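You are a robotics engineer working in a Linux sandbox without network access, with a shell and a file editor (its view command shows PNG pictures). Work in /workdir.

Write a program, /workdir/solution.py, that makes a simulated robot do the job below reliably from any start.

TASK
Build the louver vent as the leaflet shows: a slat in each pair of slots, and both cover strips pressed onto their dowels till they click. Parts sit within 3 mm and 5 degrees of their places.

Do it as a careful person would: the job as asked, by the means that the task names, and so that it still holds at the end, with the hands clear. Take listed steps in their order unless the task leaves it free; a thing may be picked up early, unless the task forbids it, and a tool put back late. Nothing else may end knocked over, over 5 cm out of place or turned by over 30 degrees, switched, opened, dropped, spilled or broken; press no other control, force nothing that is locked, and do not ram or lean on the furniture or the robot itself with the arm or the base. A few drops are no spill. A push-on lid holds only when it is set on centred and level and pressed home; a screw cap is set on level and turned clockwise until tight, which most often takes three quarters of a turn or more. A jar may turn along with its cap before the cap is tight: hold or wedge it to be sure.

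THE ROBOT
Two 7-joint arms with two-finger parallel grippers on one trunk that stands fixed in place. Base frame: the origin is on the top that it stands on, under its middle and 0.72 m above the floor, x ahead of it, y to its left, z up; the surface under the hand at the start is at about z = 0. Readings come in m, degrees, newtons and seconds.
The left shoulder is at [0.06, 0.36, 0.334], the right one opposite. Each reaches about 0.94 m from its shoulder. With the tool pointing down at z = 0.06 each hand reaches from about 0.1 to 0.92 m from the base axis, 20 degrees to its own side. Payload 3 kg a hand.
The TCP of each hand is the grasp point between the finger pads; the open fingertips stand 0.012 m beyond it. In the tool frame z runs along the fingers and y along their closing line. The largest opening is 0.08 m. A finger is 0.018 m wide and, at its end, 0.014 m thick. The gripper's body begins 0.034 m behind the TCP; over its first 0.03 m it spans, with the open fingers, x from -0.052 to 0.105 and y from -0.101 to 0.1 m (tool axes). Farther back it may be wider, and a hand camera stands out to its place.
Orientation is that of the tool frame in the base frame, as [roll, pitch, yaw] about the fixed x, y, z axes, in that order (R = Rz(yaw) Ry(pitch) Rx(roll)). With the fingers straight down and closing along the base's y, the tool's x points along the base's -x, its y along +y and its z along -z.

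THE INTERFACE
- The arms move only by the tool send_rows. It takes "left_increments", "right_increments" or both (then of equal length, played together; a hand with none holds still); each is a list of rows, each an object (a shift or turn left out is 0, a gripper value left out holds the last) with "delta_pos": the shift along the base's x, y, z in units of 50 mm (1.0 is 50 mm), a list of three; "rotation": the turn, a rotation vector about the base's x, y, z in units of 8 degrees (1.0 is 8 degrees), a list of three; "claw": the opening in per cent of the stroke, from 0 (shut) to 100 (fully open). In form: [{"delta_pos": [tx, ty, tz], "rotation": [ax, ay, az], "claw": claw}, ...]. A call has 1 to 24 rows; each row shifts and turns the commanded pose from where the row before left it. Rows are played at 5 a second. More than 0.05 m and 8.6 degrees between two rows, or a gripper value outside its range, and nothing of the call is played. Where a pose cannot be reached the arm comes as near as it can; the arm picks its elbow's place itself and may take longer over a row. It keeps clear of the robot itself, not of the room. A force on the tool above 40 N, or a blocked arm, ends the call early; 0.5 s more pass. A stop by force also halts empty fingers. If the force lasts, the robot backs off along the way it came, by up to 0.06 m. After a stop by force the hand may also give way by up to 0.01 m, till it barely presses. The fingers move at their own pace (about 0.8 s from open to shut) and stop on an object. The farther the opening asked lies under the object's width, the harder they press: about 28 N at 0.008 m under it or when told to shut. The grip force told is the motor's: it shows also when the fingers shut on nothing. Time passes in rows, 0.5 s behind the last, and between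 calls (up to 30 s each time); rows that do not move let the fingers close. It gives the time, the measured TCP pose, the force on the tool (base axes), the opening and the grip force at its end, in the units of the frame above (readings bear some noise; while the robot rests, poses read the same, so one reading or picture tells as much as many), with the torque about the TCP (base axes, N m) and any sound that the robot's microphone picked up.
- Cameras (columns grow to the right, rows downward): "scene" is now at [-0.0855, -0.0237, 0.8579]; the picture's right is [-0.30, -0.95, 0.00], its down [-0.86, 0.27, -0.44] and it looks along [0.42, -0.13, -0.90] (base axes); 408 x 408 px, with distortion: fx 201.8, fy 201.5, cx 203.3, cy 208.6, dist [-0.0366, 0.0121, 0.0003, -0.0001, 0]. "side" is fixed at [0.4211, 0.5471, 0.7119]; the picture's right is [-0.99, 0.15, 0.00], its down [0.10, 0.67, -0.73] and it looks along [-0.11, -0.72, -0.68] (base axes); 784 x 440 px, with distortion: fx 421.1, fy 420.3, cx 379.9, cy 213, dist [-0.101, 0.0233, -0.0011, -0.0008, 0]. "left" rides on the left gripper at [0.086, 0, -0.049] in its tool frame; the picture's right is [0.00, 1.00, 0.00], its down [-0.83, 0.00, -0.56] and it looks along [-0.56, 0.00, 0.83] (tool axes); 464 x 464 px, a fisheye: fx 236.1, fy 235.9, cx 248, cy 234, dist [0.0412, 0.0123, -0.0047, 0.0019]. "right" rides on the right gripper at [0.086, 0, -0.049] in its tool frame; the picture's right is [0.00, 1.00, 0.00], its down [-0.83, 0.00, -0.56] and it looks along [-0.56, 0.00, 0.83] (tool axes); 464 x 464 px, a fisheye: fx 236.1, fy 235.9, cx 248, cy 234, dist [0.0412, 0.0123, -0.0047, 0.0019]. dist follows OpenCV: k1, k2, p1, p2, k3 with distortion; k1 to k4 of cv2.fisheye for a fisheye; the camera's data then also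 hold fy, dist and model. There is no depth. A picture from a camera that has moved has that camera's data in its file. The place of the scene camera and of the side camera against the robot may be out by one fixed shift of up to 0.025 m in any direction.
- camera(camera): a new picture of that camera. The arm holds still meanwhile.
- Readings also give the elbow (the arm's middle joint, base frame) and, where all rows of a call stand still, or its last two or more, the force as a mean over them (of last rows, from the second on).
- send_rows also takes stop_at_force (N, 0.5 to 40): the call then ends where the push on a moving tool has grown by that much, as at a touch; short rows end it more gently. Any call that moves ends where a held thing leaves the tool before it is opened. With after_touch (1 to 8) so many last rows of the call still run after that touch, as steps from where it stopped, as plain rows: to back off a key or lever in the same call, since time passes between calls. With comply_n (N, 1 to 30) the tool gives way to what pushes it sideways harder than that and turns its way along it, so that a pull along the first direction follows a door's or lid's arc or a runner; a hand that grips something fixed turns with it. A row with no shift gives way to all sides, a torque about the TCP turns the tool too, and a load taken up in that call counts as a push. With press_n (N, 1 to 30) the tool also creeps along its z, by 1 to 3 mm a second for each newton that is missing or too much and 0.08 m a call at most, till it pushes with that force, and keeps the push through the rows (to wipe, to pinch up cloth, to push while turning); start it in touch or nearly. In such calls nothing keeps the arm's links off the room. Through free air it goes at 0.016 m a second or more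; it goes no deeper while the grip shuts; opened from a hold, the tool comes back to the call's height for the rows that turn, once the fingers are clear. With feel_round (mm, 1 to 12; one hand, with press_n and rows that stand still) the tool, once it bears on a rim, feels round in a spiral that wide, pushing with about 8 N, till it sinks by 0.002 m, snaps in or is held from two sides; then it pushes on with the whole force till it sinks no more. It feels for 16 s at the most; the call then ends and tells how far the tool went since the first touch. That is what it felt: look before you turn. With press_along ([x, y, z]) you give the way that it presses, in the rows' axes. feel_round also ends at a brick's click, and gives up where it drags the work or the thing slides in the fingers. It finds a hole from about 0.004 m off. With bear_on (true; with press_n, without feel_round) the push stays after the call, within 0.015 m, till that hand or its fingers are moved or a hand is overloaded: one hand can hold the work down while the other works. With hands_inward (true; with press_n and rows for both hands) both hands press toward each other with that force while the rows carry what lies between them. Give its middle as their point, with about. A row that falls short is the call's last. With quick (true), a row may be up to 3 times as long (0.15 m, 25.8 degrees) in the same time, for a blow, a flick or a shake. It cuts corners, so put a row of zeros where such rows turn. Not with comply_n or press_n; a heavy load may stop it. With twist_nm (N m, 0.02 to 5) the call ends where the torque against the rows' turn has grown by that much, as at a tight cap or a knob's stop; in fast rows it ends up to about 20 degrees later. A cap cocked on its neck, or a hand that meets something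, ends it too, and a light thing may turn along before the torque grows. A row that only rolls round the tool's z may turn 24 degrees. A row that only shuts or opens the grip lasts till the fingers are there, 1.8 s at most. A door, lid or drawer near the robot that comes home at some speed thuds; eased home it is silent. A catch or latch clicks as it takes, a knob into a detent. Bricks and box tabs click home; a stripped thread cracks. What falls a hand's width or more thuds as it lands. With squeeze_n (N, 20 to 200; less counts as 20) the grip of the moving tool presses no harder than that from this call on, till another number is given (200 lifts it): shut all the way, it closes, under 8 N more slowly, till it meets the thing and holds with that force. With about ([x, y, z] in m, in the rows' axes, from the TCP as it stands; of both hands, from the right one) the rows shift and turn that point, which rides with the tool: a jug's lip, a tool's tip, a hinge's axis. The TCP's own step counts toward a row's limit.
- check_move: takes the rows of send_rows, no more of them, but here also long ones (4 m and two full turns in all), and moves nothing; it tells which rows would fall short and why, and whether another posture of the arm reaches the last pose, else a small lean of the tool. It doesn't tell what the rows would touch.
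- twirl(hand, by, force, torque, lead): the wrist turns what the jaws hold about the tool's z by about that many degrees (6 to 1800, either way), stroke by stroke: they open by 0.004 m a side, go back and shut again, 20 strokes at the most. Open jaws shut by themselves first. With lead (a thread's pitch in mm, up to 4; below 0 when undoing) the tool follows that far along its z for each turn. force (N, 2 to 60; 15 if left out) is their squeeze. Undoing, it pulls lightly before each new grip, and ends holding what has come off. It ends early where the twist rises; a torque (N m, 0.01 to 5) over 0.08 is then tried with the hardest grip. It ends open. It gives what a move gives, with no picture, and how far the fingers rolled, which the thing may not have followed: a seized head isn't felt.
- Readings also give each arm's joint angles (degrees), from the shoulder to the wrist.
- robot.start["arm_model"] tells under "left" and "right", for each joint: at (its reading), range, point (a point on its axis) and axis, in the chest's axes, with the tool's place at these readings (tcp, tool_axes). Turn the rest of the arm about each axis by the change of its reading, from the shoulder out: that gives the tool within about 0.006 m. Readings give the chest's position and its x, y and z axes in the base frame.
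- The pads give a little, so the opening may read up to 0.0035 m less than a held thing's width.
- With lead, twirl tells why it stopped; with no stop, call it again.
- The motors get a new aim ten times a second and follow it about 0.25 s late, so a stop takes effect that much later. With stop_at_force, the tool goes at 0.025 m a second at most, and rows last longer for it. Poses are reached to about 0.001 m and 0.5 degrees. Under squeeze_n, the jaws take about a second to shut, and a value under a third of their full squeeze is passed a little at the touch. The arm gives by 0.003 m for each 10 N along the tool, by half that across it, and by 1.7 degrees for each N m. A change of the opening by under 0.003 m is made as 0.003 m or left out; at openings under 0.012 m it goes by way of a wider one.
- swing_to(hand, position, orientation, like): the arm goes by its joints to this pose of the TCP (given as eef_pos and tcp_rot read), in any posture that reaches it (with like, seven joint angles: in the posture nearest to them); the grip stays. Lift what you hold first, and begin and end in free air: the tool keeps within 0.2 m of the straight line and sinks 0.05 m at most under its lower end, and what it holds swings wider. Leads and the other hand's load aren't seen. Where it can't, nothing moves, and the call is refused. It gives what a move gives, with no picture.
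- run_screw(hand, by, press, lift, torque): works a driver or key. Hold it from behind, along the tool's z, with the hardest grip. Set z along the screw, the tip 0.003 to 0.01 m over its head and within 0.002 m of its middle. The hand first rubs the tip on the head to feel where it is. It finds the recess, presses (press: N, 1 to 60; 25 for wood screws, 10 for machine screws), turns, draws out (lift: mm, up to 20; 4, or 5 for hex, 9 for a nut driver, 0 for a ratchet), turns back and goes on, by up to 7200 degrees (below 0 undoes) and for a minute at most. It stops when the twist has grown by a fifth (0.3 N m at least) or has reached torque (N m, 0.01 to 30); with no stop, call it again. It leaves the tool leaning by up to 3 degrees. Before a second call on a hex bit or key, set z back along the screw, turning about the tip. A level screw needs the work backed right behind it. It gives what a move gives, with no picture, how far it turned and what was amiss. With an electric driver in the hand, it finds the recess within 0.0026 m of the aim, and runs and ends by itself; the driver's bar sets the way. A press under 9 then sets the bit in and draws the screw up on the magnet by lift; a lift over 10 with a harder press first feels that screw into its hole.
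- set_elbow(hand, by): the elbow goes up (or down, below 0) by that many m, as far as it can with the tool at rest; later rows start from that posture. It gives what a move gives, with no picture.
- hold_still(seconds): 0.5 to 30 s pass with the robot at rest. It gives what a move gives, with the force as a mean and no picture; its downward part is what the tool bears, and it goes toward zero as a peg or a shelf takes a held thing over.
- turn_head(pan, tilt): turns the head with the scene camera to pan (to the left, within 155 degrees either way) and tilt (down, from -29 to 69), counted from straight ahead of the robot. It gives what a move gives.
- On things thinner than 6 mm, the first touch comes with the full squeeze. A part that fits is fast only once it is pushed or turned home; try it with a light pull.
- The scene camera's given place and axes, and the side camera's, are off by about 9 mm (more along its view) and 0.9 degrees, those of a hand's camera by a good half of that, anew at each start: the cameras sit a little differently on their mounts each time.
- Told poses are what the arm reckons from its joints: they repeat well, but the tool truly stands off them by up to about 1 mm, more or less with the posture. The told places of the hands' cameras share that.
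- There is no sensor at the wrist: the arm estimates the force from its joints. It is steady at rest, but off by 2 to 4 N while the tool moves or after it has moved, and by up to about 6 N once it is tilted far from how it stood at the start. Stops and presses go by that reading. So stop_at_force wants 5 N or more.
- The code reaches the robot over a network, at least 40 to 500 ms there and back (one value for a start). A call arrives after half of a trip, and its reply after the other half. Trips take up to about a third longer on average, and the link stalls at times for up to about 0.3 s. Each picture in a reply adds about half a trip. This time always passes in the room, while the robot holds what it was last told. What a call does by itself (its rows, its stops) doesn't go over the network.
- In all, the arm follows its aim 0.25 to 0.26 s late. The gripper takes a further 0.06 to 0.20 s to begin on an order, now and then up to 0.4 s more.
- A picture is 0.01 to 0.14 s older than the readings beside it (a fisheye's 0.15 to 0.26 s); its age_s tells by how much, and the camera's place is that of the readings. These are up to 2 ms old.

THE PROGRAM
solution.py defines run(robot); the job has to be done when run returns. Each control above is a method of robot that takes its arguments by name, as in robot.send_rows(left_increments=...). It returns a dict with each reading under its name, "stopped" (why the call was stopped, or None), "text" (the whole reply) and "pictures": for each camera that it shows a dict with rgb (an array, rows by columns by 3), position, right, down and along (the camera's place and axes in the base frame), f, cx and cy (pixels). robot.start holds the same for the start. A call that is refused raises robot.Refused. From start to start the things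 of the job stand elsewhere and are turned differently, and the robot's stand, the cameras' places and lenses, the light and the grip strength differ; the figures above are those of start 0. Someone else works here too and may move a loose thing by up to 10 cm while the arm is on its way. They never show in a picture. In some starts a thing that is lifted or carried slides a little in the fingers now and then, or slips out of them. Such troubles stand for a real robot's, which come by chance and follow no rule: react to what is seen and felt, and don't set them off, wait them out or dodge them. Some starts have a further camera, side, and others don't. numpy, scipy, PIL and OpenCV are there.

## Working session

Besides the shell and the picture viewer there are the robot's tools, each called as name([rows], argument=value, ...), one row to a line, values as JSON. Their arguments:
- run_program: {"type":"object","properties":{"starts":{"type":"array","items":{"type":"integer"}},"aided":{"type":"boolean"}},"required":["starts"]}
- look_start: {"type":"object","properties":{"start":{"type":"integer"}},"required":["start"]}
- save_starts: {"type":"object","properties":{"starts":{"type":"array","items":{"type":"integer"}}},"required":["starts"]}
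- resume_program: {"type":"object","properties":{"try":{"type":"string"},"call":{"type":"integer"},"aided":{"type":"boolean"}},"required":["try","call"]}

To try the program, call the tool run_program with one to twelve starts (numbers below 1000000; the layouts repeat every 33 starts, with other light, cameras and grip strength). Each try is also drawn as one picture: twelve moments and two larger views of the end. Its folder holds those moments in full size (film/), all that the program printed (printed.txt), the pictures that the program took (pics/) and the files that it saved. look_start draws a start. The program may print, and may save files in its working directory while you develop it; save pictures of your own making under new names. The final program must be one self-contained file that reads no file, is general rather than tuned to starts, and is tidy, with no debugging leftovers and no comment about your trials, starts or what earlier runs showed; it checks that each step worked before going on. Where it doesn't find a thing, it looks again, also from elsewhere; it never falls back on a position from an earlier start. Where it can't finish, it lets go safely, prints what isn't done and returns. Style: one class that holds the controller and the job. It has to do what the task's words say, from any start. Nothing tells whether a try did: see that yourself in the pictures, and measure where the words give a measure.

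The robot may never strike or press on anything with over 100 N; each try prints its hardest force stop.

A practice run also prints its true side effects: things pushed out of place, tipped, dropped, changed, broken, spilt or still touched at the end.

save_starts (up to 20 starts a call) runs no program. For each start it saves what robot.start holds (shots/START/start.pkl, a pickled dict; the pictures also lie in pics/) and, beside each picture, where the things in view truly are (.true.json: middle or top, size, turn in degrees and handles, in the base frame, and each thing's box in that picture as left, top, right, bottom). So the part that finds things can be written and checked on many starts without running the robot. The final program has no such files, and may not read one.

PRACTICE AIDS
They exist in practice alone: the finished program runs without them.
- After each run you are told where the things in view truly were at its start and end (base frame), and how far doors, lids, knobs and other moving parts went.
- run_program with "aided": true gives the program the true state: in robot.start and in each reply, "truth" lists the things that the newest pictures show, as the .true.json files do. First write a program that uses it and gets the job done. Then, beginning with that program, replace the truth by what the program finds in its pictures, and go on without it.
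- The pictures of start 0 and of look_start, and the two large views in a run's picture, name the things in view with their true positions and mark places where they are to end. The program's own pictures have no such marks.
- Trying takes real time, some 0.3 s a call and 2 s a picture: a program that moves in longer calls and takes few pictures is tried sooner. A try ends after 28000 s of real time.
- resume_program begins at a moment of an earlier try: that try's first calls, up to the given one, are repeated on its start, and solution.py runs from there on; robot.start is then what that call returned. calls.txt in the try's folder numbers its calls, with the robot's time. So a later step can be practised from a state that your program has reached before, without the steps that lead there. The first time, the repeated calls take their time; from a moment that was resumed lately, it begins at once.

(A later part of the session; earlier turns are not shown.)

View /workdir/v/a.png

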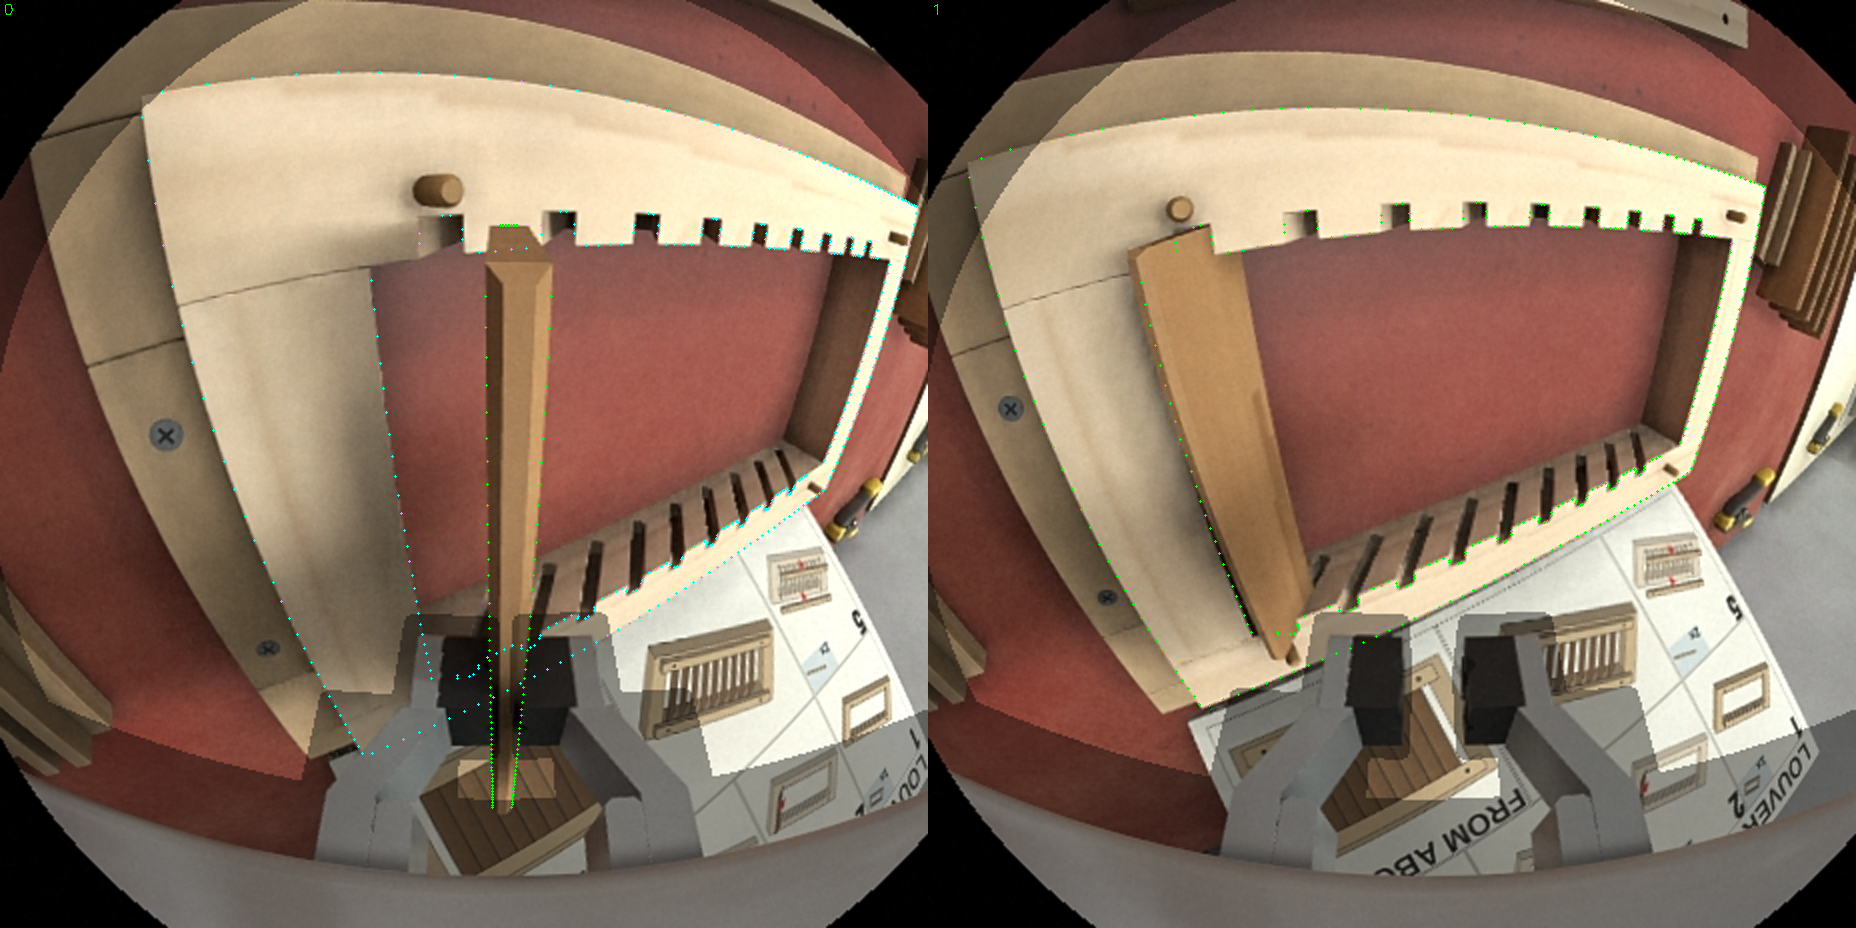

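```bash
cd /workdir; ls; cat build.sh; wc -l src/*; cat src/10_head.py
```

```text
__pycache__
aid_full.py
base.py
brief.py
build.sh
bur.py
cal.pkl
chk.py
col.py
dev.py
e1.py
e2.py
e3.py
e4.py
e5.py
e6.py
e60.py
e61.py
e62.py
e63.py
e64.py
e65.py
e7.py
ed.py
ent.py
ent2.py
ent3.py
ent4.py
entered.pkl
ev.py
final.py
fit0.py
fm.py
held.pkl
held.py
kin.py
lay.pkl
lint.py
look1.py
meet.py
mont.py
moved.py
pics
q1.py
q10.py
q11.py
q12.py
q13.py
q14.py
q15.py
q16.py
q17.py
q18.py
q19.py
q2.py
q20.py
q21.py
q22.py
q3.py
q30.py
q31.py
q32.py
q33.py
q34.py
q35.py
q36.py
q37.py
q38.py
q39.py
q4.py
q40.py
q41.py
q42.py
q43.py
q44.py
q45.py
q46.py
q47.py
q5.py
q6.py
q7.py
q8.py
q9.py
res.py
runs
shots
show.py
slides.py
solution.py
src
src_bak9
src_v1
st.py
start0
strays.py
summ.py
surveys.pkl
sv.py
t1.py
t2.py
t3.py
t4.py
t5.py
t_hand.py
t_slat.py
t_strip.py
t_survey.py
v
vis0.py
#!/bin/bash
cd /workdir; cat src/10_head.py src/30_arm.py src/40_vision.py src/50_job.py > final.py
if [ "$1" = final ]; then cp final.py solution.py; else cat final.py src/90_dev.py > solution.py; echo "CFG = dict($1)" >> solution.py; fi
python3 -m py_compile solution.py && wc -l final.py; true
  135 src/10_head.py
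  240 src/30_arm.py
  311 src/40_vision.py
  775 src/50_job.py
  118 src/90_dev.py
  130 src/aid1.py
   25 src/exp1.py
   27 src/exp2.py
 1761 total
"""Build the louver vent: nine slats into their slots, then two cover strips onto their dowels.

Poses are 4 x 4 matrices in the base frame, lengths are in m and angles in degrees.
The frame's x runs along its rails, toward the end that the slats lean to; its origin is on the bench.
A loose part's origin is the middle of its upper side, with x along it and z down, like the tool's.
"""
import functools
import itertools
import math
from types import SimpleNamespace

import cv2
import numpy as np
from scipy.spatial.transform import Rotation

HANDS = ("left", "right")

# The frame: half sizes outside and inside, its slots and its dowels.
FRAME_TOP, FRAME_OUT, FRAME_IN = 0.036, (0.177, 0.105), (0.142, 0.070)
SLOTS, SLOT_PITCH, FIRST_MOUTH, MOUTH, SLOT_BACK = 9, 0.028, 0.1275, 0.009, 0.078
DOWEL, DOWEL_X, DOWEL_Y, HOLE = (0.006, 0.006, 0.011), 0.130, 0.083, 0.0068
HOME_X, HOME_Z = 0.112, 0.020
# The parts (a slat on its edge, a slat lying flat, a cover strip): length, width along the closing line, height.
SLAT, FLAT, STRIP = (0.155, 0.006, 0.0385), (0.155, 0.0385, 0.006), (0.320, 0.026, 0.012)
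CHAMFER, SLAT_TOP = 0.0015, 0.0505
# The leaflet, which stands like a tent: the depth and the width of its foot, and the height of its sheets.
LEAFLET = (0.193, 0.42, 0.28)
# A spot on a part that the shut fingertips bear on, to drag it.
SPOT = (0.0, 0.0, 0.0)
# The hand: how far its fingertips stand beyond the TCP, and the box of its body.
FINGERTIP, BODY = 0.012, ((-0.032, 0.032), (-0.101, 0.101), (-0.10, -0.034))
# The TCP's height when it carries a part, when the arm swings, when it surveys the bench and when it waits.
CARRY, SWING, SURVEY, PARK = 0.105, 0.125, 0.50, 0.66
# The middle of what the arms can reach, round which the bench is searched.
MIDDLE = (0.35, 0.0)


def shift(x=0.0, y=0.0, z=0.0):
    pose = np.eye(4)
    pose[:3, 3] = x, y, z
    return pose


def turn(axis, degrees):
    pose = np.eye(4)
    pose[:3, :3] = Rotation.from_euler(axis, degrees, degrees=True).as_matrix()
    return pose


def nudge(step):
    """The pose for a shift (m) followed by a rotation vector (rad), or a stack of such poses."""
    pose = np.tile(np.eye(4), (*step.shape[:-1], 1, 1))
    pose[..., :3, 3], pose[..., :3, :3] = step[..., :3], Rotation.from_rotvec(step[..., 3:]).as_matrix()
    return pose


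def rigid(columns, position):
    """The pose at a position whose axes are nearest to these columns."""
    u, _, vt = np.linalg.svd(np.stack(columns, axis=1))
    pose = shift(*position)
    pose[:3, :3] = u @ vt
    return pose


def carry(pose, points):
    return np.asarray(points, float) @ pose[:3, :3].T + pose[:3, 3]


def between(a, b):
    """The shift and the rotation vector (degrees) from pose a to pose b, in the base's axes."""
    return b[:3, 3] - a[:3, 3], Rotation.from_matrix(b[:3, :3] @ a[:3, :3].T).as_rotvec(degrees=True)


def stepped(pose, move, rotation):
    """A pose after a shift and a turn (degrees) along the base's axes."""
    result = shift(*(pose[:3, 3] + move))
    result[:3, :3] = Rotation.from_rotvec(rotation, degrees=True).as_matrix() @ pose[:3, :3]
    return result


def apart(a, b):
    return tuple(float(np.linalg.norm(v)) for v in between(a, b))


def raised(pose, dz):
    return shift(z=dz) @ pose


def at_height(pose, z):
    return raised(pose, z - pose[2, 3])


def level(pose, z):
    """The pose with the same place and heading at a height, with its z straight up."""
    return shift(*pose[:2, 3], z) @ turn("z", heading(pose[:, 0]))


def block(pose, size):
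    """Points that fill a box whose origin is the middle of its upper side."""
    spans = (-size[0] / 2, size[0] / 2), (-size[1] / 2, size[1] / 2), (0, size[2])
    grid = np.meshgrid(*(np.linspace(low, high, 2 + int((high - low) / 0.007)) for low, high in spans))
    return carry(pose, np.stack(grid, axis=-1).reshape(-1, 3))


def heading(v):
    return math.degrees(math.atan2(v[1], v[0]))


def best_of(fits):
    return max(fits, key=lambda fit: fit.met)


inv = np.linalg.inv
# Two ways to turn z down: with x reversed, and with x kept.
DOWN, OVER = turn("y", 180), turn("x", 180)
BODY_POINTS = np.array(list(itertools.product(*(np.linspace(*span, count) for span, count in zip(BODY, (3, 11, 3))))))
# Blends of (brown, light) in which the edges of a strip, the frame, a held slat and a slat in its stand show best.
LIGHT, PALE, BROWN, WOOD = (0, 1), (-1, 1), (1, 0), (1, 0.5)
# Ways to hold a part, as (cost, its pose in the tool's frame). Pitched and off-centre ones serve near a shoulder.
GRIPS = {
    SLAT: [(cost, turn("y", -pitch) @ shift(x, 0, -0.003))
           for cost, x, pitch in ((0, 0, 0), (0.25, 0.01, 6), (0.5, 0.015, 12),
                                  (0.7, 0.02, 18), (1.2, 0.025, 24), (0.9, 0, -10))],
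    FLAT: [(cost + abs(pitch) / 25 + abs(roll) / 20,
            turn("y", -pitch) @ shift(side * x, 0, 0.007 - 0.00032 * abs(roll))
            @ turn("x", roll) @ shift(z=-FLAT[2] / 2))
           for cost, x in ((0, 0.05), (0.2, 0.058), (0.4, 0.066), (0, 0.012), (0, 0.032))
           for side, pitch, roll in itertools.product((-1, 1), (0, 15, -15), (0, 10, -10, 18, -18))],
    STRIP: [(abs(x - 0.05) * 15 + abs(pitch) / 25, turn("y", -pitch) @ shift(-x, 0, 0.0015 + 0.00016 * abs(pitch)))
            for x in (0.035, 0.05, 0.07, 0.085, 0.1) for pitch in (0, 10, 20, -10) if x > 0.04 or pitch > 0],
    SPOT: [(abs(x) * 30 + abs(pitch) / 25, turn("y", -pitch) @ shift(z=FINGERTIP) @ turn("z", yaw) @ shift(x))
           for x in (0, -0.025, 0.025) for yaw in (0, 90) for pitch in (0, 15)],
}
# How wide the fingers open for a part, and from how far the hand looks at it before it grips.
OPENING, HOVER = {SLAT: 0.026, FLAT: 0.047, STRIP: 0.034, SPOT: 0.0}, {SLAT: 0.04, FLAT: 0.06, STRIP: 0.06}
```

```bash
cd /workdir; cat src/30_arm.py
```

```text
class LouverJob:
    """Drives both arms and their cameras through the job."""

    def __init__(self, robot):
        self.robot = robot
        self.state = robot.start
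        self.aim = {hand: self.tool(hand) for hand in HANDS}
        self.arm = {hand: self.read_arm(hand) for hand in HANDS}
        self.mount = {hand: self.read_mount(hand) for hand in HANDS}
        self.parked, self.heard, self.bench_colour = {}, "", {}
        self.frame, self.frames, self.bench, self.leaflet = None, {}, None, None
        self.slats, self.strips, self.grooves, self.empty, self.covers = [], [], [], list(range(SLOTS)), []
        self.lost, self.put_off, self.barred, self.searched, self.tried = None, [], [], [], []
        self.chance = np.random.default_rng(0)

    # ---------------------------------------------------------------- the arms' reach

    def read_arm(self, hand):
        model, chest = self.state["arm_model"][hand], np.array(self.state["chest position"])
        axes, points = np.array(model["axis"]), np.array(model["point"]) + chest
        return SimpleNamespace(
            at=np.array(model["at"]), limits=np.array(model["range"]), points=points, shoulder=points[0],
            axes=axes / np.linalg.norm(axes, axis=1, keepdims=True),
            tool=rigid(np.array(model["tool_axes"]), model["tcp"] + chest))

    def read_mount(self, hand):
        picture = self.state["pictures"][hand]
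        camera = rigid([picture["right"], picture["down"], picture["along"]], picture["position"])
        return inv(self.tool(hand)) @ camera

    def forward(self, hand, joints):
        """The tool's pose and its Jacobian at these joint angles."""
        arm, pose, points, axes = self.arm[hand], np.eye(4), [], []
        turns = Rotation.from_rotvec(arm.axes * (joints - arm.at)[:, None], degrees=True).as_matrix()
        for point, axis, rotation in zip(arm.points, arm.axes, turns):
            points.append(carry(pose, point))
            axes.append(pose[:3, :3] @ axis)
            step = shift(*(point - rotation @ point))
            step[:3, :3] = rotation
            pose = pose @ step
        pose, axes = pose @ arm.tool, np.array(axes)
        return pose, np.vstack([np.cross(axes, pose[:3, 3] - points).T, 0.3 * axes.T])

    def posture(self, hand, pose):
        """The joint angles that reach a pose with the elbow upright, or None."""
        arm = self.arm[hand]
        joints = np.array([0.0, 10.0, 0.0, 125.0, 0.0, 45.0, 0.0])
        joints[0] = arm.axes[0, 2] * heading(pose[:3, 3] - arm.shoulder)
        start = self.forward(hand, joints)[0]
        joints[6] = -arm.axes[0, 2] * (heading(pose[:3, 0]) - heading(start[:3, 0]))
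        middle = arm.limits[6].mean()
        joints[6] = (joints[6] - middle + 180) % 360 - 180 + middle
        for _ in range(25):
            reached, jacobian = self.forward(hand, joints)
            move, rotation = between(reached, pose)
            error = np.r_[move, 0.3 * np.radians(rotation)]
            if np.linalg.norm(error) < 0.001:
                return joints
            jacobian[:, 2] = 0
            step = np.degrees(jacobian.T @ np.linalg.solve(jacobian @ jacobian.T + 1e-4 * np.eye(6), error))
            joints = joints + step / max(1.0, np.abs(step).max() / 20)
        return None

    def strain(self, hand, *poses):
        """0 for poses in easy reach, about 1 at the edge of it, infinite beyond it or against the robot."""
        worst, limits, wanted = 0.0, self.arm[hand].limits, np.array([30, 20, 30, 14, 40, 30, 35])
        for pose in poses:
            body = carry(pose, BODY_POINTS)
            if (np.hypot(body[:, 0], body[:, 1]) < np.where(body[:, 2] < 0.09, 0.056, 0.03)).any():
                return math.inf
            if any((np.linalg.norm((body - arm.shoulder)[:, :2], axis=1) < 0.106).any() for arm in self.arm.values()):
                return math.inf
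            joints = self.posture(hand, pose)
            if joints is None:
                return math.inf
            near_limit = np.max(1 - np.minimum(joints - limits[:, 0], limits[:, 1] - joints) / wanted) / 0.85
            stretched, wrist_straight = (55 - joints[3]) / 30, (14 - joints[5]) / 20
            forearm = np.linspace(self.arm[hand].shoulder, carry(pose, (0, 0, -0.21)), 20)
            round_trunk = min(0.9, (0.13 - np.hypot(forearm[:, 0], forearm[:, 1]).min()) / 0.07)
            near_other = (0.25 - np.linalg.norm((forearm[-1] - self.arm[self.other(hand)].shoulder)[:2])) / 0.06
            worst = max(worst, near_limit, stretched, wrist_straight, round_trunk, near_other)
        return worst if worst < 1 else math.inf

    # ---------------------------------------------------------------- moving

    def tool(self, hand):
        return shift(*self.state[hand + "_eef_pos"]) @ turn("xyz", self.state[hand + "_tcp_rot"])

    def opening(self, hand):
        return self.state[hand + "_opening"]

    def force(self, hand):
        return np.array(self.state[hand + "_contact_force"])

    @staticmethod
    def rows(start, poses, step, angle):
        rows = []
        for pose in poses:
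            move, rotation = between(start, pose)
            count = max(1, math.ceil(max(np.linalg.norm(move) / step, np.linalg.norm(rotation) / angle)))
            rows += [{"delta_pos": (move / count / 0.05).tolist(), "rotation": (rotation / count / 8).tolist()}
                     for _ in range(count)]
            start = pose
        return rows

    def note(self, reply):
        self.state = reply
        self.heard += str(reply.get("heard") or "")

    def send(self, hand, rows, **options):
        try:
            self.note(self.robot.send_rows(**{hand + "_increments": rows}, **options))
        except self.robot.Refused as reason:
            self.state = {**self.state, "stopped": str(reason)}

    def arrived(self, hand, aim):
        distance, rotation = apart(self.tool(hand), aim)
        there = not self.state["stopped"] and distance < 0.008 and rotation < 3
        self.aim[hand] = aim if there and "out of reach" not in self.state["text"] else self.tool(hand)
        self.parked.pop(hand, None)
        return there

    def move(self, hand, *poses, step=0.03, angle=7.5, **options):
        """Goes through the poses in straight lines; tells whether the last one was reached."""
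        rows = self.rows(self.aim[hand], poses, step, angle)
        for first in range(0, len(rows), 24):
            batch, aim = rows[first:first + 24], self.aim[hand]
            for row in batch:
                aim = stepped(aim, np.multiply(row["delta_pos"], 0.05), np.multiply(row["rotation"], 8))
            self.send(hand, batch, **options)
            if not self.arrived(hand, aim):
                return False
        return True

    def swing(self, hand, pose):
        """Goes to a pose by the joints, with the elbow upright."""
        joints = self.posture(hand, pose)
        if joints is None:
            return False
        orientation = Rotation.from_matrix(pose[:3, :3]).as_euler("xyz", degrees=True)
        try:
            self.note(self.robot.swing_to(
                hand=hand, position=pose[:3, 3].tolist(), orientation=orientation.tolist(), like=joints.tolist()))
        except self.robot.Refused:
            return False
        return self.arrived(hand, pose)

    def settle(self, hand, pose, tolerance=0.0004):
        """Goes to a pose in free air and trims it until the arm reads it; each try comes in along the tool."""
        aim = pose
        for _ in range(4):
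            self.move(hand, aim @ shift(z=-0.004), aim, aim, step=0.015)
            move, rotation = between(self.tool(hand), pose)
            blocked = np.linalg.norm(move) > 0.003
            if blocked or np.linalg.norm((move @ pose[:3, :3])[:2]) < tolerance and np.linalg.norm(rotation) < 0.2:
                break
            aim = stepped(aim, 0.7 * move, 0.7 * rotation)

    def grip(self, hand, opening):
        self.send(hand, [{"claw": opening / 0.0008}])

    @staticmethod
    def other(hand):
        return HANDS[1 - HANDS.index(hand)]

    def gate(self, hand, pose, height=SWING):
        """The pose above this one from which the hand moves clear of the parts, the robot and the leaflet."""
        pose = at_height(pose, max(pose[2, 3], height))
        if self.frame is None or pose[2, 3] > 0.3:
            return pose
        beyond = (pose[:3, 3] - self.frame[:3, 3]) @ self.away()
        back = max(beyond, 0) if np.hypot(*pose[:2, 3]) > 0.25 else np.hypot(*pose[:2, 3]) - 0.25
        gate = shift(*-back * self.away()) @ pose
        out = (gate[:3, 3] - self.arm[self.other(hand)].shoulder) * (1, 1, 0)
        gate = shift(*out * max(0.26 / np.linalg.norm(out) - 1, 0)) @ gate
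        return gate if self.strain(hand, gate) < math.inf else pose

    def away(self):
        """The direction across the frame that leads away from the robot."""
        return self.frame[:3, 1] * np.sign(self.frame[:3, 1] @ self.frame[:3, 3])

    def withdraw(self, hand, height=SWING):
        here, gate = self.aim[hand], self.gate(hand, self.aim[hand], height)
        return apart(here, gate)[0] < 0.002 or self.move(hand, at_height(here, gate[2, 3]), gate)

    def travel(self, hand, goal):
        """Swings across the bench to a goal, with the other arm out of the way."""
        self.park(self.other(hand))
        self.withdraw(hand)
        gate = self.gate(hand, goal)
        halfway = stepped(self.aim[hand], *np.divide(between(self.aim[hand], gate), 2))
        if not (self.swing(hand, gate) or self.swing(hand, halfway) and self.swing(hand, gate)):
            return False
        return apart(gate, goal)[0] < 0.001 or self.move(hand, at_height(goal, gate[2, 3]), goal)

    def sweep(self, hand, grip, goal):
        """Takes a held part straight to a goal, turning it about its middle the way that the wrist can follow."""
        start, joints = self.aim[hand] @ grip, self.posture(hand, goal @ inv(grip))
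        if joints is None:
            return False
        change, yaw = joints - self.state[hand + "_joint angles"], heading(goal[:, 0]) - heading(start[:, 0])
        yaw += 360 * round((self.arm[hand].axes[0, 2] * (change[0] - change[6]) - yaw) / 360)
        move, tilt = between(start, stepped(goal, 0, (0, 0, -yaw)))
        shares = np.linspace(0, 1, 2 + int(abs(yaw) / 21))[1:]
        path = [stepped(stepped(start, share * move, share * tilt), 0, (0, 0, share * yaw)) for share in shares]
        return self.move(hand, *(pose @ inv(grip) for pose in path))

    def bring(self, plan, *places):
        """Carries the held part low over the places and down to the last one; tells whether it got there."""
        hand, tool = plan.hand, inv(plan.grip)
        self.park(self.other(hand))
        if not self.withdraw(hand, CARRY):
            return False
        if all(self.sweep(hand, plan.grip, raised(place, max(CARRY - (place @ tool)[2, 3], 0))) for place in places):
            return apart(self.aim[hand], places[-1] @ tool)[0] < 0.001 or self.move(hand, places[-1] @ tool)
        return plan.size != STRIP and self.opening(hand) > 0.003 and self.travel(hand, places[-1] @ tool)

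    def bear(self, hand, rows, force, **options):
        """Pushes down with a force through the rows."""
        self.send(hand, rows, press_n=force, press_along=[0, 0, -1], **options)
        self.aim[hand] = self.tool(hand)

    def lift_off(self, hand):
        """Takes the push away and lifts the hand clear."""
        for _ in range(2):
            self.move(hand, raised(self.aim[hand], 0.03), step=0.035)
            self.aim[hand] = self.tool(hand)
            if not self.state["stopped"]:
                break

    def park(self, hand, height=PARK):
        """Raises a hand in front of its shoulder, out of the other's way."""
        if self.parked.get(hand) != height:
            x, y, _ = self.arm[hand].shoulder
            pose = shift(x + 0.28, y, height) @ DOWN @ turn("y", 20)
            self.withdraw(hand)
            if self.swing(hand, pose) or self.move(hand, raised(self.aim[hand], 0.15)) and self.swing(hand, pose):
                self.parked[hand] = height
```

```bash
cd /workdir; cat src/40_vision.py
```

```text
    # ---------------------------------------------------------------- pictures

    def look(self, hand):
        """A new picture from a hand, once that has stood still for longer than a picture is old."""
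        self.send(hand, [{}])
        picture = self.robot.camera(camera=hand)["pictures"][hand]
        return self.develop(hand, picture, self.tool(hand), self.opening(hand))

    def develop(self, hand, picture, tool, opening):
        """Maps of how red (like the bench), brown (like a slat) and light a picture is, and of where it is clear."""
        view = SimpleNamespace(hand=hand, tool=tool, lens=picture, rgb=picture["rgb"].astype(np.float32))
        rows, columns = np.indices(view.rgb.shape[:2])
        across, down = (columns - picture["cx"]) / picture["f"], (rows - picture["cy"]) / picture["fy"]
        view.clear = ((np.hypot(across, down) < 1.07) & (down < 0.70 - 0.23 * across ** 2)).astype(np.uint8)
        for side in (-1, 1):
            for near, far, top, bottom in ((0.0, 0.016, -0.007, 0.012), (0.008, 0.029, -0.040, -0.006)):
                finger = (-0.01, 0.01), side * (opening / 2 + np.array([near, far])), (top, bottom)
                self.hide(view, carry(tool, list(itertools.product(*finger))))
        r, g, b = np.log(cv2.GaussianBlur(view.rgb, (0, 0), 0.7) + 6).transpose(2, 0, 1)
        red, brown = r - 2 * g + b, g - b
        if hand not in self.bench_colour:
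            bench = (view.clear > 0) & (red > np.percentile(red[view.clear > 0], 75))
            self.bench_colour[hand] = np.median(red[bench]), np.median(brown[bench])
        bench_red, bench_brown = self.bench_colour[hand]
        view.red, view.brown, view.light = 1 + (red - bench_red) / 0.45, (brown - bench_brown) / 0.35, g
        view.tone = np.dstack([0.5 * view.red, 0.7 * view.brown, view.light])
        return view

    def hide(self, view, corners):
        outline = cv2.convexHull(np.round(self.project(view, corners)).astype(np.int32))
        cv2.fillConvexPoly(view.clear, outline, 0)
        cv2.polylines(view.clear, [outline], True, 0, 5)

    def camera(self, view):
        return view.tool @ self.mount[view.hand]

    def project(self, view, points, camera=None):
        local = carry(inv(self.camera(view) if camera is None else camera), points)
        radius = np.hypot(local[..., 0], local[..., 1]) + 1e-12
        angle, lens = np.arctan2(radius, local[..., 2]), view.lens
        bent = angle * np.polyval([*lens["dist"][::-1], 1], np.minimum(angle, 1.4) ** 2)
        return local[..., :2] * (bent / radius)[..., None] * (lens["f"], lens["fy"]) + (lens["cx"], lens["cy"])

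    @staticmethod
    def sample(image, pixels):
        pixels = pixels.astype(np.float32)
        return cv2.remap(image, pixels[..., 0], pixels[..., 1], cv2.INTER_LINEAR)

    def visible(self, view, pixels):
        return self.sample(view.clear, pixels[None])[0] > 0

    # ---------------------------------------------------------------- finding things by their colours

    def overhead(self, views, centre, size, cell):
        """The views' maps laid out on a level square round a centre; the nearest camera counts most."""
        steps = (np.arange(size) - (size - 1) / 2) * cell
        points = centre + np.stack([*np.meshgrid(steps, steps), np.zeros((size, size))], axis=-1)
        total, weights = 0, 1e-9
        for view in views:
            pixels = self.project(view, points)
            distance = np.linalg.norm(points - self.camera(view)[:3, 3], axis=-1, keepdims=True)
            weight = self.sample(view.clear, pixels)[..., None] * distance ** -12
            yellow = (cv2.blur(view.brown, (3, 3)) > 1.25) & (view.light > np.median(view.light))
            brown = np.clip(view.brown, 0, 1) * (1 - cv2.dilate(yellow.astype(np.uint8), np.ones((7, 7))))
            maps = [np.clip(view.red, 0, 1), brown, view.light, np.ones_like(view.red)]
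            total, weights = total + weight * self.sample(np.dstack(maps), pixels), weights + weight
        return (total / weights).astype(np.float32)

    def search(self, views, centre, reach, cell, angles, score, least, size):
        """Slides and turns a pattern over the overhead maps; gives its best places, apart by a size, best first."""
        inner, margin = 2 * round(reach / cell) + 1, round((size[0] / 2 + 0.04) / cell)
        count = inner + 2 * margin
        maps, middle, found = self.overhead(views, centre, count, cell), (count - 1) / 2, []
        for angle in angles:
            turned = cv2.warpAffine(maps, cv2.getRotationMatrix2D((middle, middle), angle, 1), (count, count))

            @functools.cache
            def means(length, width):
                sums = cv2.split(cv2.blur(turned, tuple(2 * int(side / cell / 2) + 1 for side in (length, width))))
                return [total / (sums[3] + 1e-3) for total in sums[:3]] + [sums[3]]

            def patch(length, width, along=0.0, across=0.0):
                row, column = margin + round(across / cell), margin + round(along / cell)
                window = np.s_[row:row + inner, column:column + inner]
                red, brown, light, seen = (mean[window] for mean in means(length, width))
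                return SimpleNamespace(red=red, brown=brown, light=light, seen=seen)

            scores = score(patch)
            for row, column in np.argwhere((scores > least) & (scores == cv2.dilate(scores, np.ones((7, 7))))) + margin:
                if math.hypot(row - middle, column - middle) * cell < reach:
                    place = shift(*centre) @ turn("z", angle) @ shift((column - middle) * cell, (row - middle) * cell)
                    found.append((float(scores[row - margin, column - margin]), place))
        kept = []
        for _, place in sorted(found, key=lambda item: -item[0]):
            if not any((np.abs(carry(inv(other), place[:3, 3])[:2]) < size).all() for other in kept):
                kept.append(place)
        return kept

    @staticmethod
    def frame_score(patch):
        sides = [patch(0.32, 0.028, across=s * 0.098) for s in (-1, 1)]
        sides += [patch(0.028, 0.18, along=s * 0.168) for s in (-1, 1)]
        worst = np.max([side.red + 1 - side.seen for side in sides], axis=0)
        return patch(0.26, 0.12).red - worst - np.mean([side.red for side in sides], axis=0)

    @staticmethod
    def leaflet_score(patch):
        third, end = LEAFLET[1] / 3, LEAFLET[1] / 2
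        foot = [patch(third, 0.02, along, 0.012).light - patch(third, 0.008, along, -0.008).light
                for along in (-third, 0, third)]
        ends = [patch(0.02, 0.02, s * (end - 0.015), 0.012).light - patch(0.02, 0.02, s * (end + 0.018), 0.012).light
                for s in (-1, 1)]
        return np.mean(np.minimum(foot, 1), axis=0) + np.mean(np.minimum(ends, 1), axis=0)

    @staticmethod
    def stand_score(patch):
        parts = [patch(0.07, 0.045, along, across) for along in (-0.035, 0.035) for across in (-0.022, 0.022)]
        return np.min([np.minimum(part.brown, 1 - part.red) * part.seen for part in parts], axis=0)

    @staticmethod
    def strip_score(patch):
        def step(inner, outer):
            return np.clip(inner.light - outer.light, -0.6, 0.6) * np.minimum(inner.seen, outer.seen)

        thirds = []
        for along in (-0.105, 0.0, 0.105):
            top = patch(0.105, 0.021, along)
            sides = [step(top, patch(0.105, 0.004, along, s * 0.019)) for s in (-1, 1)]
            thirds.append((np.min(sides, axis=0) + np.mean(sides, axis=0)) / 2 - 0.5 * top.brown - top.red)
        ends = [step(patch(0.012, 0.018, s * 0.152), patch(0.012, 0.018, s * 0.169)) for s in (-1, 1)]
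        return (np.min(thirds, axis=0) + np.mean(thirds, axis=0)) / 2 + 0.3 * np.sum(ends, axis=0)

    @staticmethod
    def holes_score(patch):
        def darkness(along):
            hole, round_it = patch(0.004, 0.004, along), ((0.008, 0), (-0.008, 0), (0, 0.008), (0, -0.008))
            rim = np.min([patch(0.004, 0.004, along + x, y).light for x, y in round_it], axis=0)
            return (rim - hole.light) * hole.seen

        holes = darkness(-DOWEL_X), darkness(DOWEL_X)
        return np.sum(holes, axis=0) * (np.min(holes, axis=0) > 0.1)

    @staticmethod
    def slat_score(patch):
        def wood(p):
            return np.exp(p.light) * p.brown

        top = wood(patch(0.15, 0.004)) + 5
        ridge = [1 - wood(patch(0.15, 0.002, across=s * 0.006)) / top for s in (-1, 1)]
        tips = [(wood(patch(0.008, 0.004, s * 0.072)) - wood(patch(0.008, 0.004, s * 0.084))) / top for s in (-1, 1)]
        brown = np.min([patch(0.05, 0.004, along).brown for along in (-0.05, 0.0, 0.05)], axis=0)
        shape = np.min(ridge, axis=0) + np.mean(ridge, axis=0) + np.clip(tips, -1, 1).mean(axis=0)
        return np.minimum(brown, 0.8) * shape

    @staticmethod
    def lying_score(size, patch):
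        def step(inner, outer):
            change = np.abs(inner.light - outer.light) + np.abs(inner.brown - outer.brown)
            return np.minimum(change + outer.red - inner.red, 0.6)

        x, y = size[0] / 2, size[1] / 2
        steps = [step(*(patch(0.6 * x, 0.004, along * x, s * (y + gap)) for gap in (-0.006, 0.005)))
                 for along in (-0.65, 0, 0.65) for s in (-1, 1)]
        steps += [step(*(patch(0.004, y, s * (x + gap)) for gap in (-0.01, 0.008))) for s in (-1, 1)]
        middle = patch(1.8 * x, y)
        off_colour = np.maximum(0.6 - middle.brown if size == FLAT else middle.brown - 0.3, 0)
        return (np.mean(steps, axis=0) - middle.red - off_colour) * middle.seen

    # ---------------------------------------------------------------- measuring things by their edges

    @staticmethod
    def edge(start, end, count, inward):
        """Points of a straight edge, each with the edge's direction and the side on which the part lies."""
        start, along = np.array(start, float), np.subtract(end, start)
        return [(start + along * (i + 0.5) / count, along / np.linalg.norm(along), inward) for i in range(count)]

    def frame_edges(self):
        (x_out, y_out), (x_in, y_in), z, edges = FRAME_OUT, FRAME_IN, FRAME_TOP, []
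        for s in (-1, 1):
            edges += self.edge((s * x_out, -y_out, z), (s * x_out, y_out, z), 30, (-s, 0, 0))
            edges += self.edge((-x_out, s * y_out, z), (x_out, s * y_out, z), 50, (0, -s, 0))
            edges += self.edge((s * x_in, -y_in, z), (s * x_in, y_in, z), 25, (s, 0, 0))
            for slot in range(SLOTS):
                high = FIRST_MOUTH - slot * SLOT_PITCH + MOUTH / 2
                low = high - MOUTH
                edges += self.edge((low - 0.002, s * y_in, z), (high - SLOT_PITCH + 0.002, s * y_in, z), 4, (0, s, 0))
                edges += self.edge((low + 0.0015, s * SLOT_BACK, z), (low + 0.005, s * SLOT_BACK, z), 2, (0, s, 0))
                for x, side in ((low, -1), (high, 1)):
                    edges += self.edge((x, s * (y_in + 0.002), z), (x, s * (SLOT_BACK - 0.002), z), 2, (side, 0, 0))
        return np.array(edges)

    def strip_edges(self):
        x, y, edges = STRIP[0] / 2, STRIP[1] / 2, []
        for s in (-1, 1):
            edges += self.edge((-x, s * y, 0), (x, s * y, 0), 60, (0, -s, 0))
        for angle in np.linspace(0, 2 * np.pi, 24, endpoint=False):
            out = np.array([math.cos(angle), math.sin(angle), 0])
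            edges.append((HOLE / 2 * out + (DOWEL_X, 0, 0), (-out[1], out[0], 0), out))
        return np.array(edges)

    def outline(self, view, pose, size, counts=(12, 50)):
        """The outline of a chamfered part, as a view shows it at this pose."""
        eye, edges = carry(inv(pose), self.camera(view)[:3, 3]), []
        for (axis, count), s in itertools.product(enumerate(counts), (-1, 1)):
            half, out, along = size[axis] / 2, s * np.eye(3)[axis], np.eye(3)[1 - axis] * (size[1 - axis] / 2 - CHAMFER)
            corners = (half - CHAMFER, 0), (half, CHAMFER), (half, size[2] - CHAMFER), (half - CHAMFER, size[2])
            reach, depth = max(corners, key=lambda corner: math.atan2(corner[0] - eye @ out, corner[1] - eye[2]))
            middle = reach * out + (0, 0, depth)
            edges += self.edge(middle - along, middle + along, count, -out)
        return np.array(edges)

    def near_outline(self, view, pose, size):
        """The outline of a part without the end that lies away from the camera."""
        edges = self.outline(view, pose, size)
        return edges[edges[:, 2, 0] <= 0]

    def contrast(self, view, poses, edges, reach):
        """How much the colour changes within reach (pixels) across each edge point, for each of many poses."""
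        points, along = (edges[:, k] @ poses[:, :3, :3].transpose(0, 2, 1) for k in (0, 1))
        points = points + poses[:, None, :3, 3]
        at = self.project(view, points)
        normals = (self.project(view, points + 1e-4 * along) - at)[..., ::-1] * (1, -1)
        normals *= reach / (np.linalg.norm(normals, axis=2, keepdims=True) + 1e-12)
        change = self.sample(view.tone, at + normals) - self.sample(view.tone, at - normals)
        return np.linalg.norm(change, axis=2) * self.sample(view.clear, at)

    def trace(self, view, image, pixels, normals, spans):
        """How far along its normal from each pixel the image steps up most, and whether it does so clearly."""
        steps = np.arange(-2 * math.ceil(spans.max()) - 7, 2 * math.ceil(spans.max()) + 8) / 2
        line, sideways = pixels[:, None] + steps[:, None] * normals[:, None], (normals[:, ::-1] * (1, -1))[:, None]

        def rise(picture):
            profile = sum(self.sample(picture, line + k * sideways) for k in (-1, 0, 1)) / 3
            return profile[:, 4:] - profile[:, :-4]

        kind, colour, steps = rise(image), np.linalg.norm(rise(view.rgb), axis=2), steps[2:-2]
        clear = self.sample(view.clear, line)[:, 2:-2]
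        best = np.argmax(kind * clear * np.exp(-(steps / spans[:, None]) ** 4), axis=1)
        colour = colour * (np.abs(steps - steps[best][:, None]) < 2.1)
        weight = np.maximum(colour - 0.6 * colour.max(axis=1, keepdims=True), 0) + 1e-9
        return (weight * steps).sum(axis=1) / weight.sum(axis=1), kind[np.arange(len(best)), best] > 0.06

    def fit(self, views, edges, channel, pose, doubt, mount_doubt=(0, 0)):
        """Moves a pose, by about its doubt (3 shifts, 3 turns), till the edges lie on steps of a channel in the views.

        Gives the pose, the change of the camera's mount and the share of the edges in sight that were met:
        of those along the model or of those across it, whichever is less.
        """
        scale = np.r_[doubt[:3], np.radians(doubt[3:]), [mount_doubt[0]] * 3, [math.radians(mount_doubt[1])] * 3]
        change, met = np.zeros(12), 0.0

        def pixels(view, points, values):
            moved, remounted = nudge((values * scale).reshape(2, 6))
            return self.project(view, carry(pose @ moved, points), self.camera(view) @ remounted)

        for trust in (1.0, 0.7, 0.45, 0.3, 0.15, 0.07, 0.0, 0.0):
            found = []
            for view in views:
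                points, along, inward = edges[self.visible(view, pixels(view, edges[:, 0], change))].transpose(1, 0, 2)
                if not len(points):
                    continue
                at = pixels(view, points, change)
                tangents, inner = (pixels(view, points + 1e-4 * way, change) - at for way in (along, inward))
                normals = tangents[:, ::-1] * (1, -1)
                normals *= np.sign((inner * normals).sum(axis=1, keepdims=True))
                normals /= np.linalg.norm(normals, axis=1, keepdims=True) + 1e-12
                slopes = np.stack([((pixels(view, points, change + 0.01 * unit) - at) * normals).sum(axis=1) * 100
                                   for unit in np.eye(12)], axis=1)
                spans = np.minimum(2.5 + 2.5 * trust * np.linalg.norm(slopes, axis=1), 70)
                misses, good = self.trace(view, channel[0] * view.brown + channel[1] * view.light, at, normals, spans)
                found.append(np.column_stack([slopes, misses, spans, good, np.abs(inward[:, 0]) > 0.5]))
            if not found:
                break
            table = np.concatenate(found)
            slopes, (misses, spans, good, across), step = table[:, :12], table[:, 12:].T, np.zeros(12)
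            for _ in range(8):
                weights = 0.1 * good / ((spans / 8) ** 2 + (misses - slopes @ step) ** 2)
                step = np.linalg.solve(slopes.T * weights @ slopes + np.eye(12), slopes.T * weights @ misses - change)
            hits = good * (np.abs(misses - slopes @ step) < 0.9)
            change, met = change + step, min(hits @ group / max(group.sum(), 6) for group in (across, 1 - across))
        return SimpleNamespace(pose=pose @ nudge((change * scale)[:6]), met=met, mount=nudge((change * scale)[6:]))

    def likeness(self, views, poses, size, reach):
        """How well each of many like poses of a lying part suits the views: steps all round it, plain wood within."""
        face = np.array(list(itertools.product(np.linspace(-0.47, 0.47, 9), (-0.38, 0, 0.38), [0]))) * size
        points, scores = face @ poses[:, :3, :3].transpose(0, 2, 1) + poses[:, None, :3, 3], []
        for view in views:
            edges, pixels = self.outline(view, poses[0], size, (4, 12)), self.project(view, points)
            seen = self.visible(view, self.project(view, carry(poses[0], edges[:, 0]))).reshape(-1, 4).all(axis=1)
            if seen.sum() < 5:
                continue
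            steps = np.minimum(self.contrast(view, poses, edges, reach), 0.6)
            steps = steps.reshape(len(poses), -1, 4).mean(axis=2)[:, seen]
            tones = self.sample(view.tone, pixels[:, self.visible(view, pixels[0])])
            uneven = np.linalg.norm((tones - np.median(tones, axis=1, keepdims=True)) * (1, 1, 0.5), axis=2)
            red, brown = tones[..., 0] / 0.5, tones[..., 1] / 0.7
            off_colour = np.maximum(red - 0.3, 0) + np.maximum(0.5 - brown if size == FLAT else brown - 0.35, 0)
            scores.append(steps.mean(axis=1) + 0.5 * steps.min(axis=1) - (uneven + off_colour).mean(axis=1))
        sunk = np.minimum(points[..., 2].min(axis=1) - size[2] / 2, 0)
        return sum(scores) / max(len(scores), 2) + 50 * sunk

    def climb(self, views, size, pose):
        """The likest pose of a lying part near a rough one, as (likeness, pose), by ever finer random trials."""
        poses, doubt = pose[None], (0.006, 0.004, 0.01, 0.3, 0.015 / size[0], 0.005 / size[0])
        for spread in np.geomspace(1, 0.04, 12):
            steps = self.chance.normal(size=(250, 6)) * spread * doubt
            trials = np.concatenate([poses, poses[self.chance.integers(len(poses), size=len(steps))] @ nudge(steps)])
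            scores = self.likeness(views, trials, size, 1.2 + 4 * spread)
            poses = trials[np.argsort(-scores)[:12]]
        return float(scores.max()), poses[0]
```

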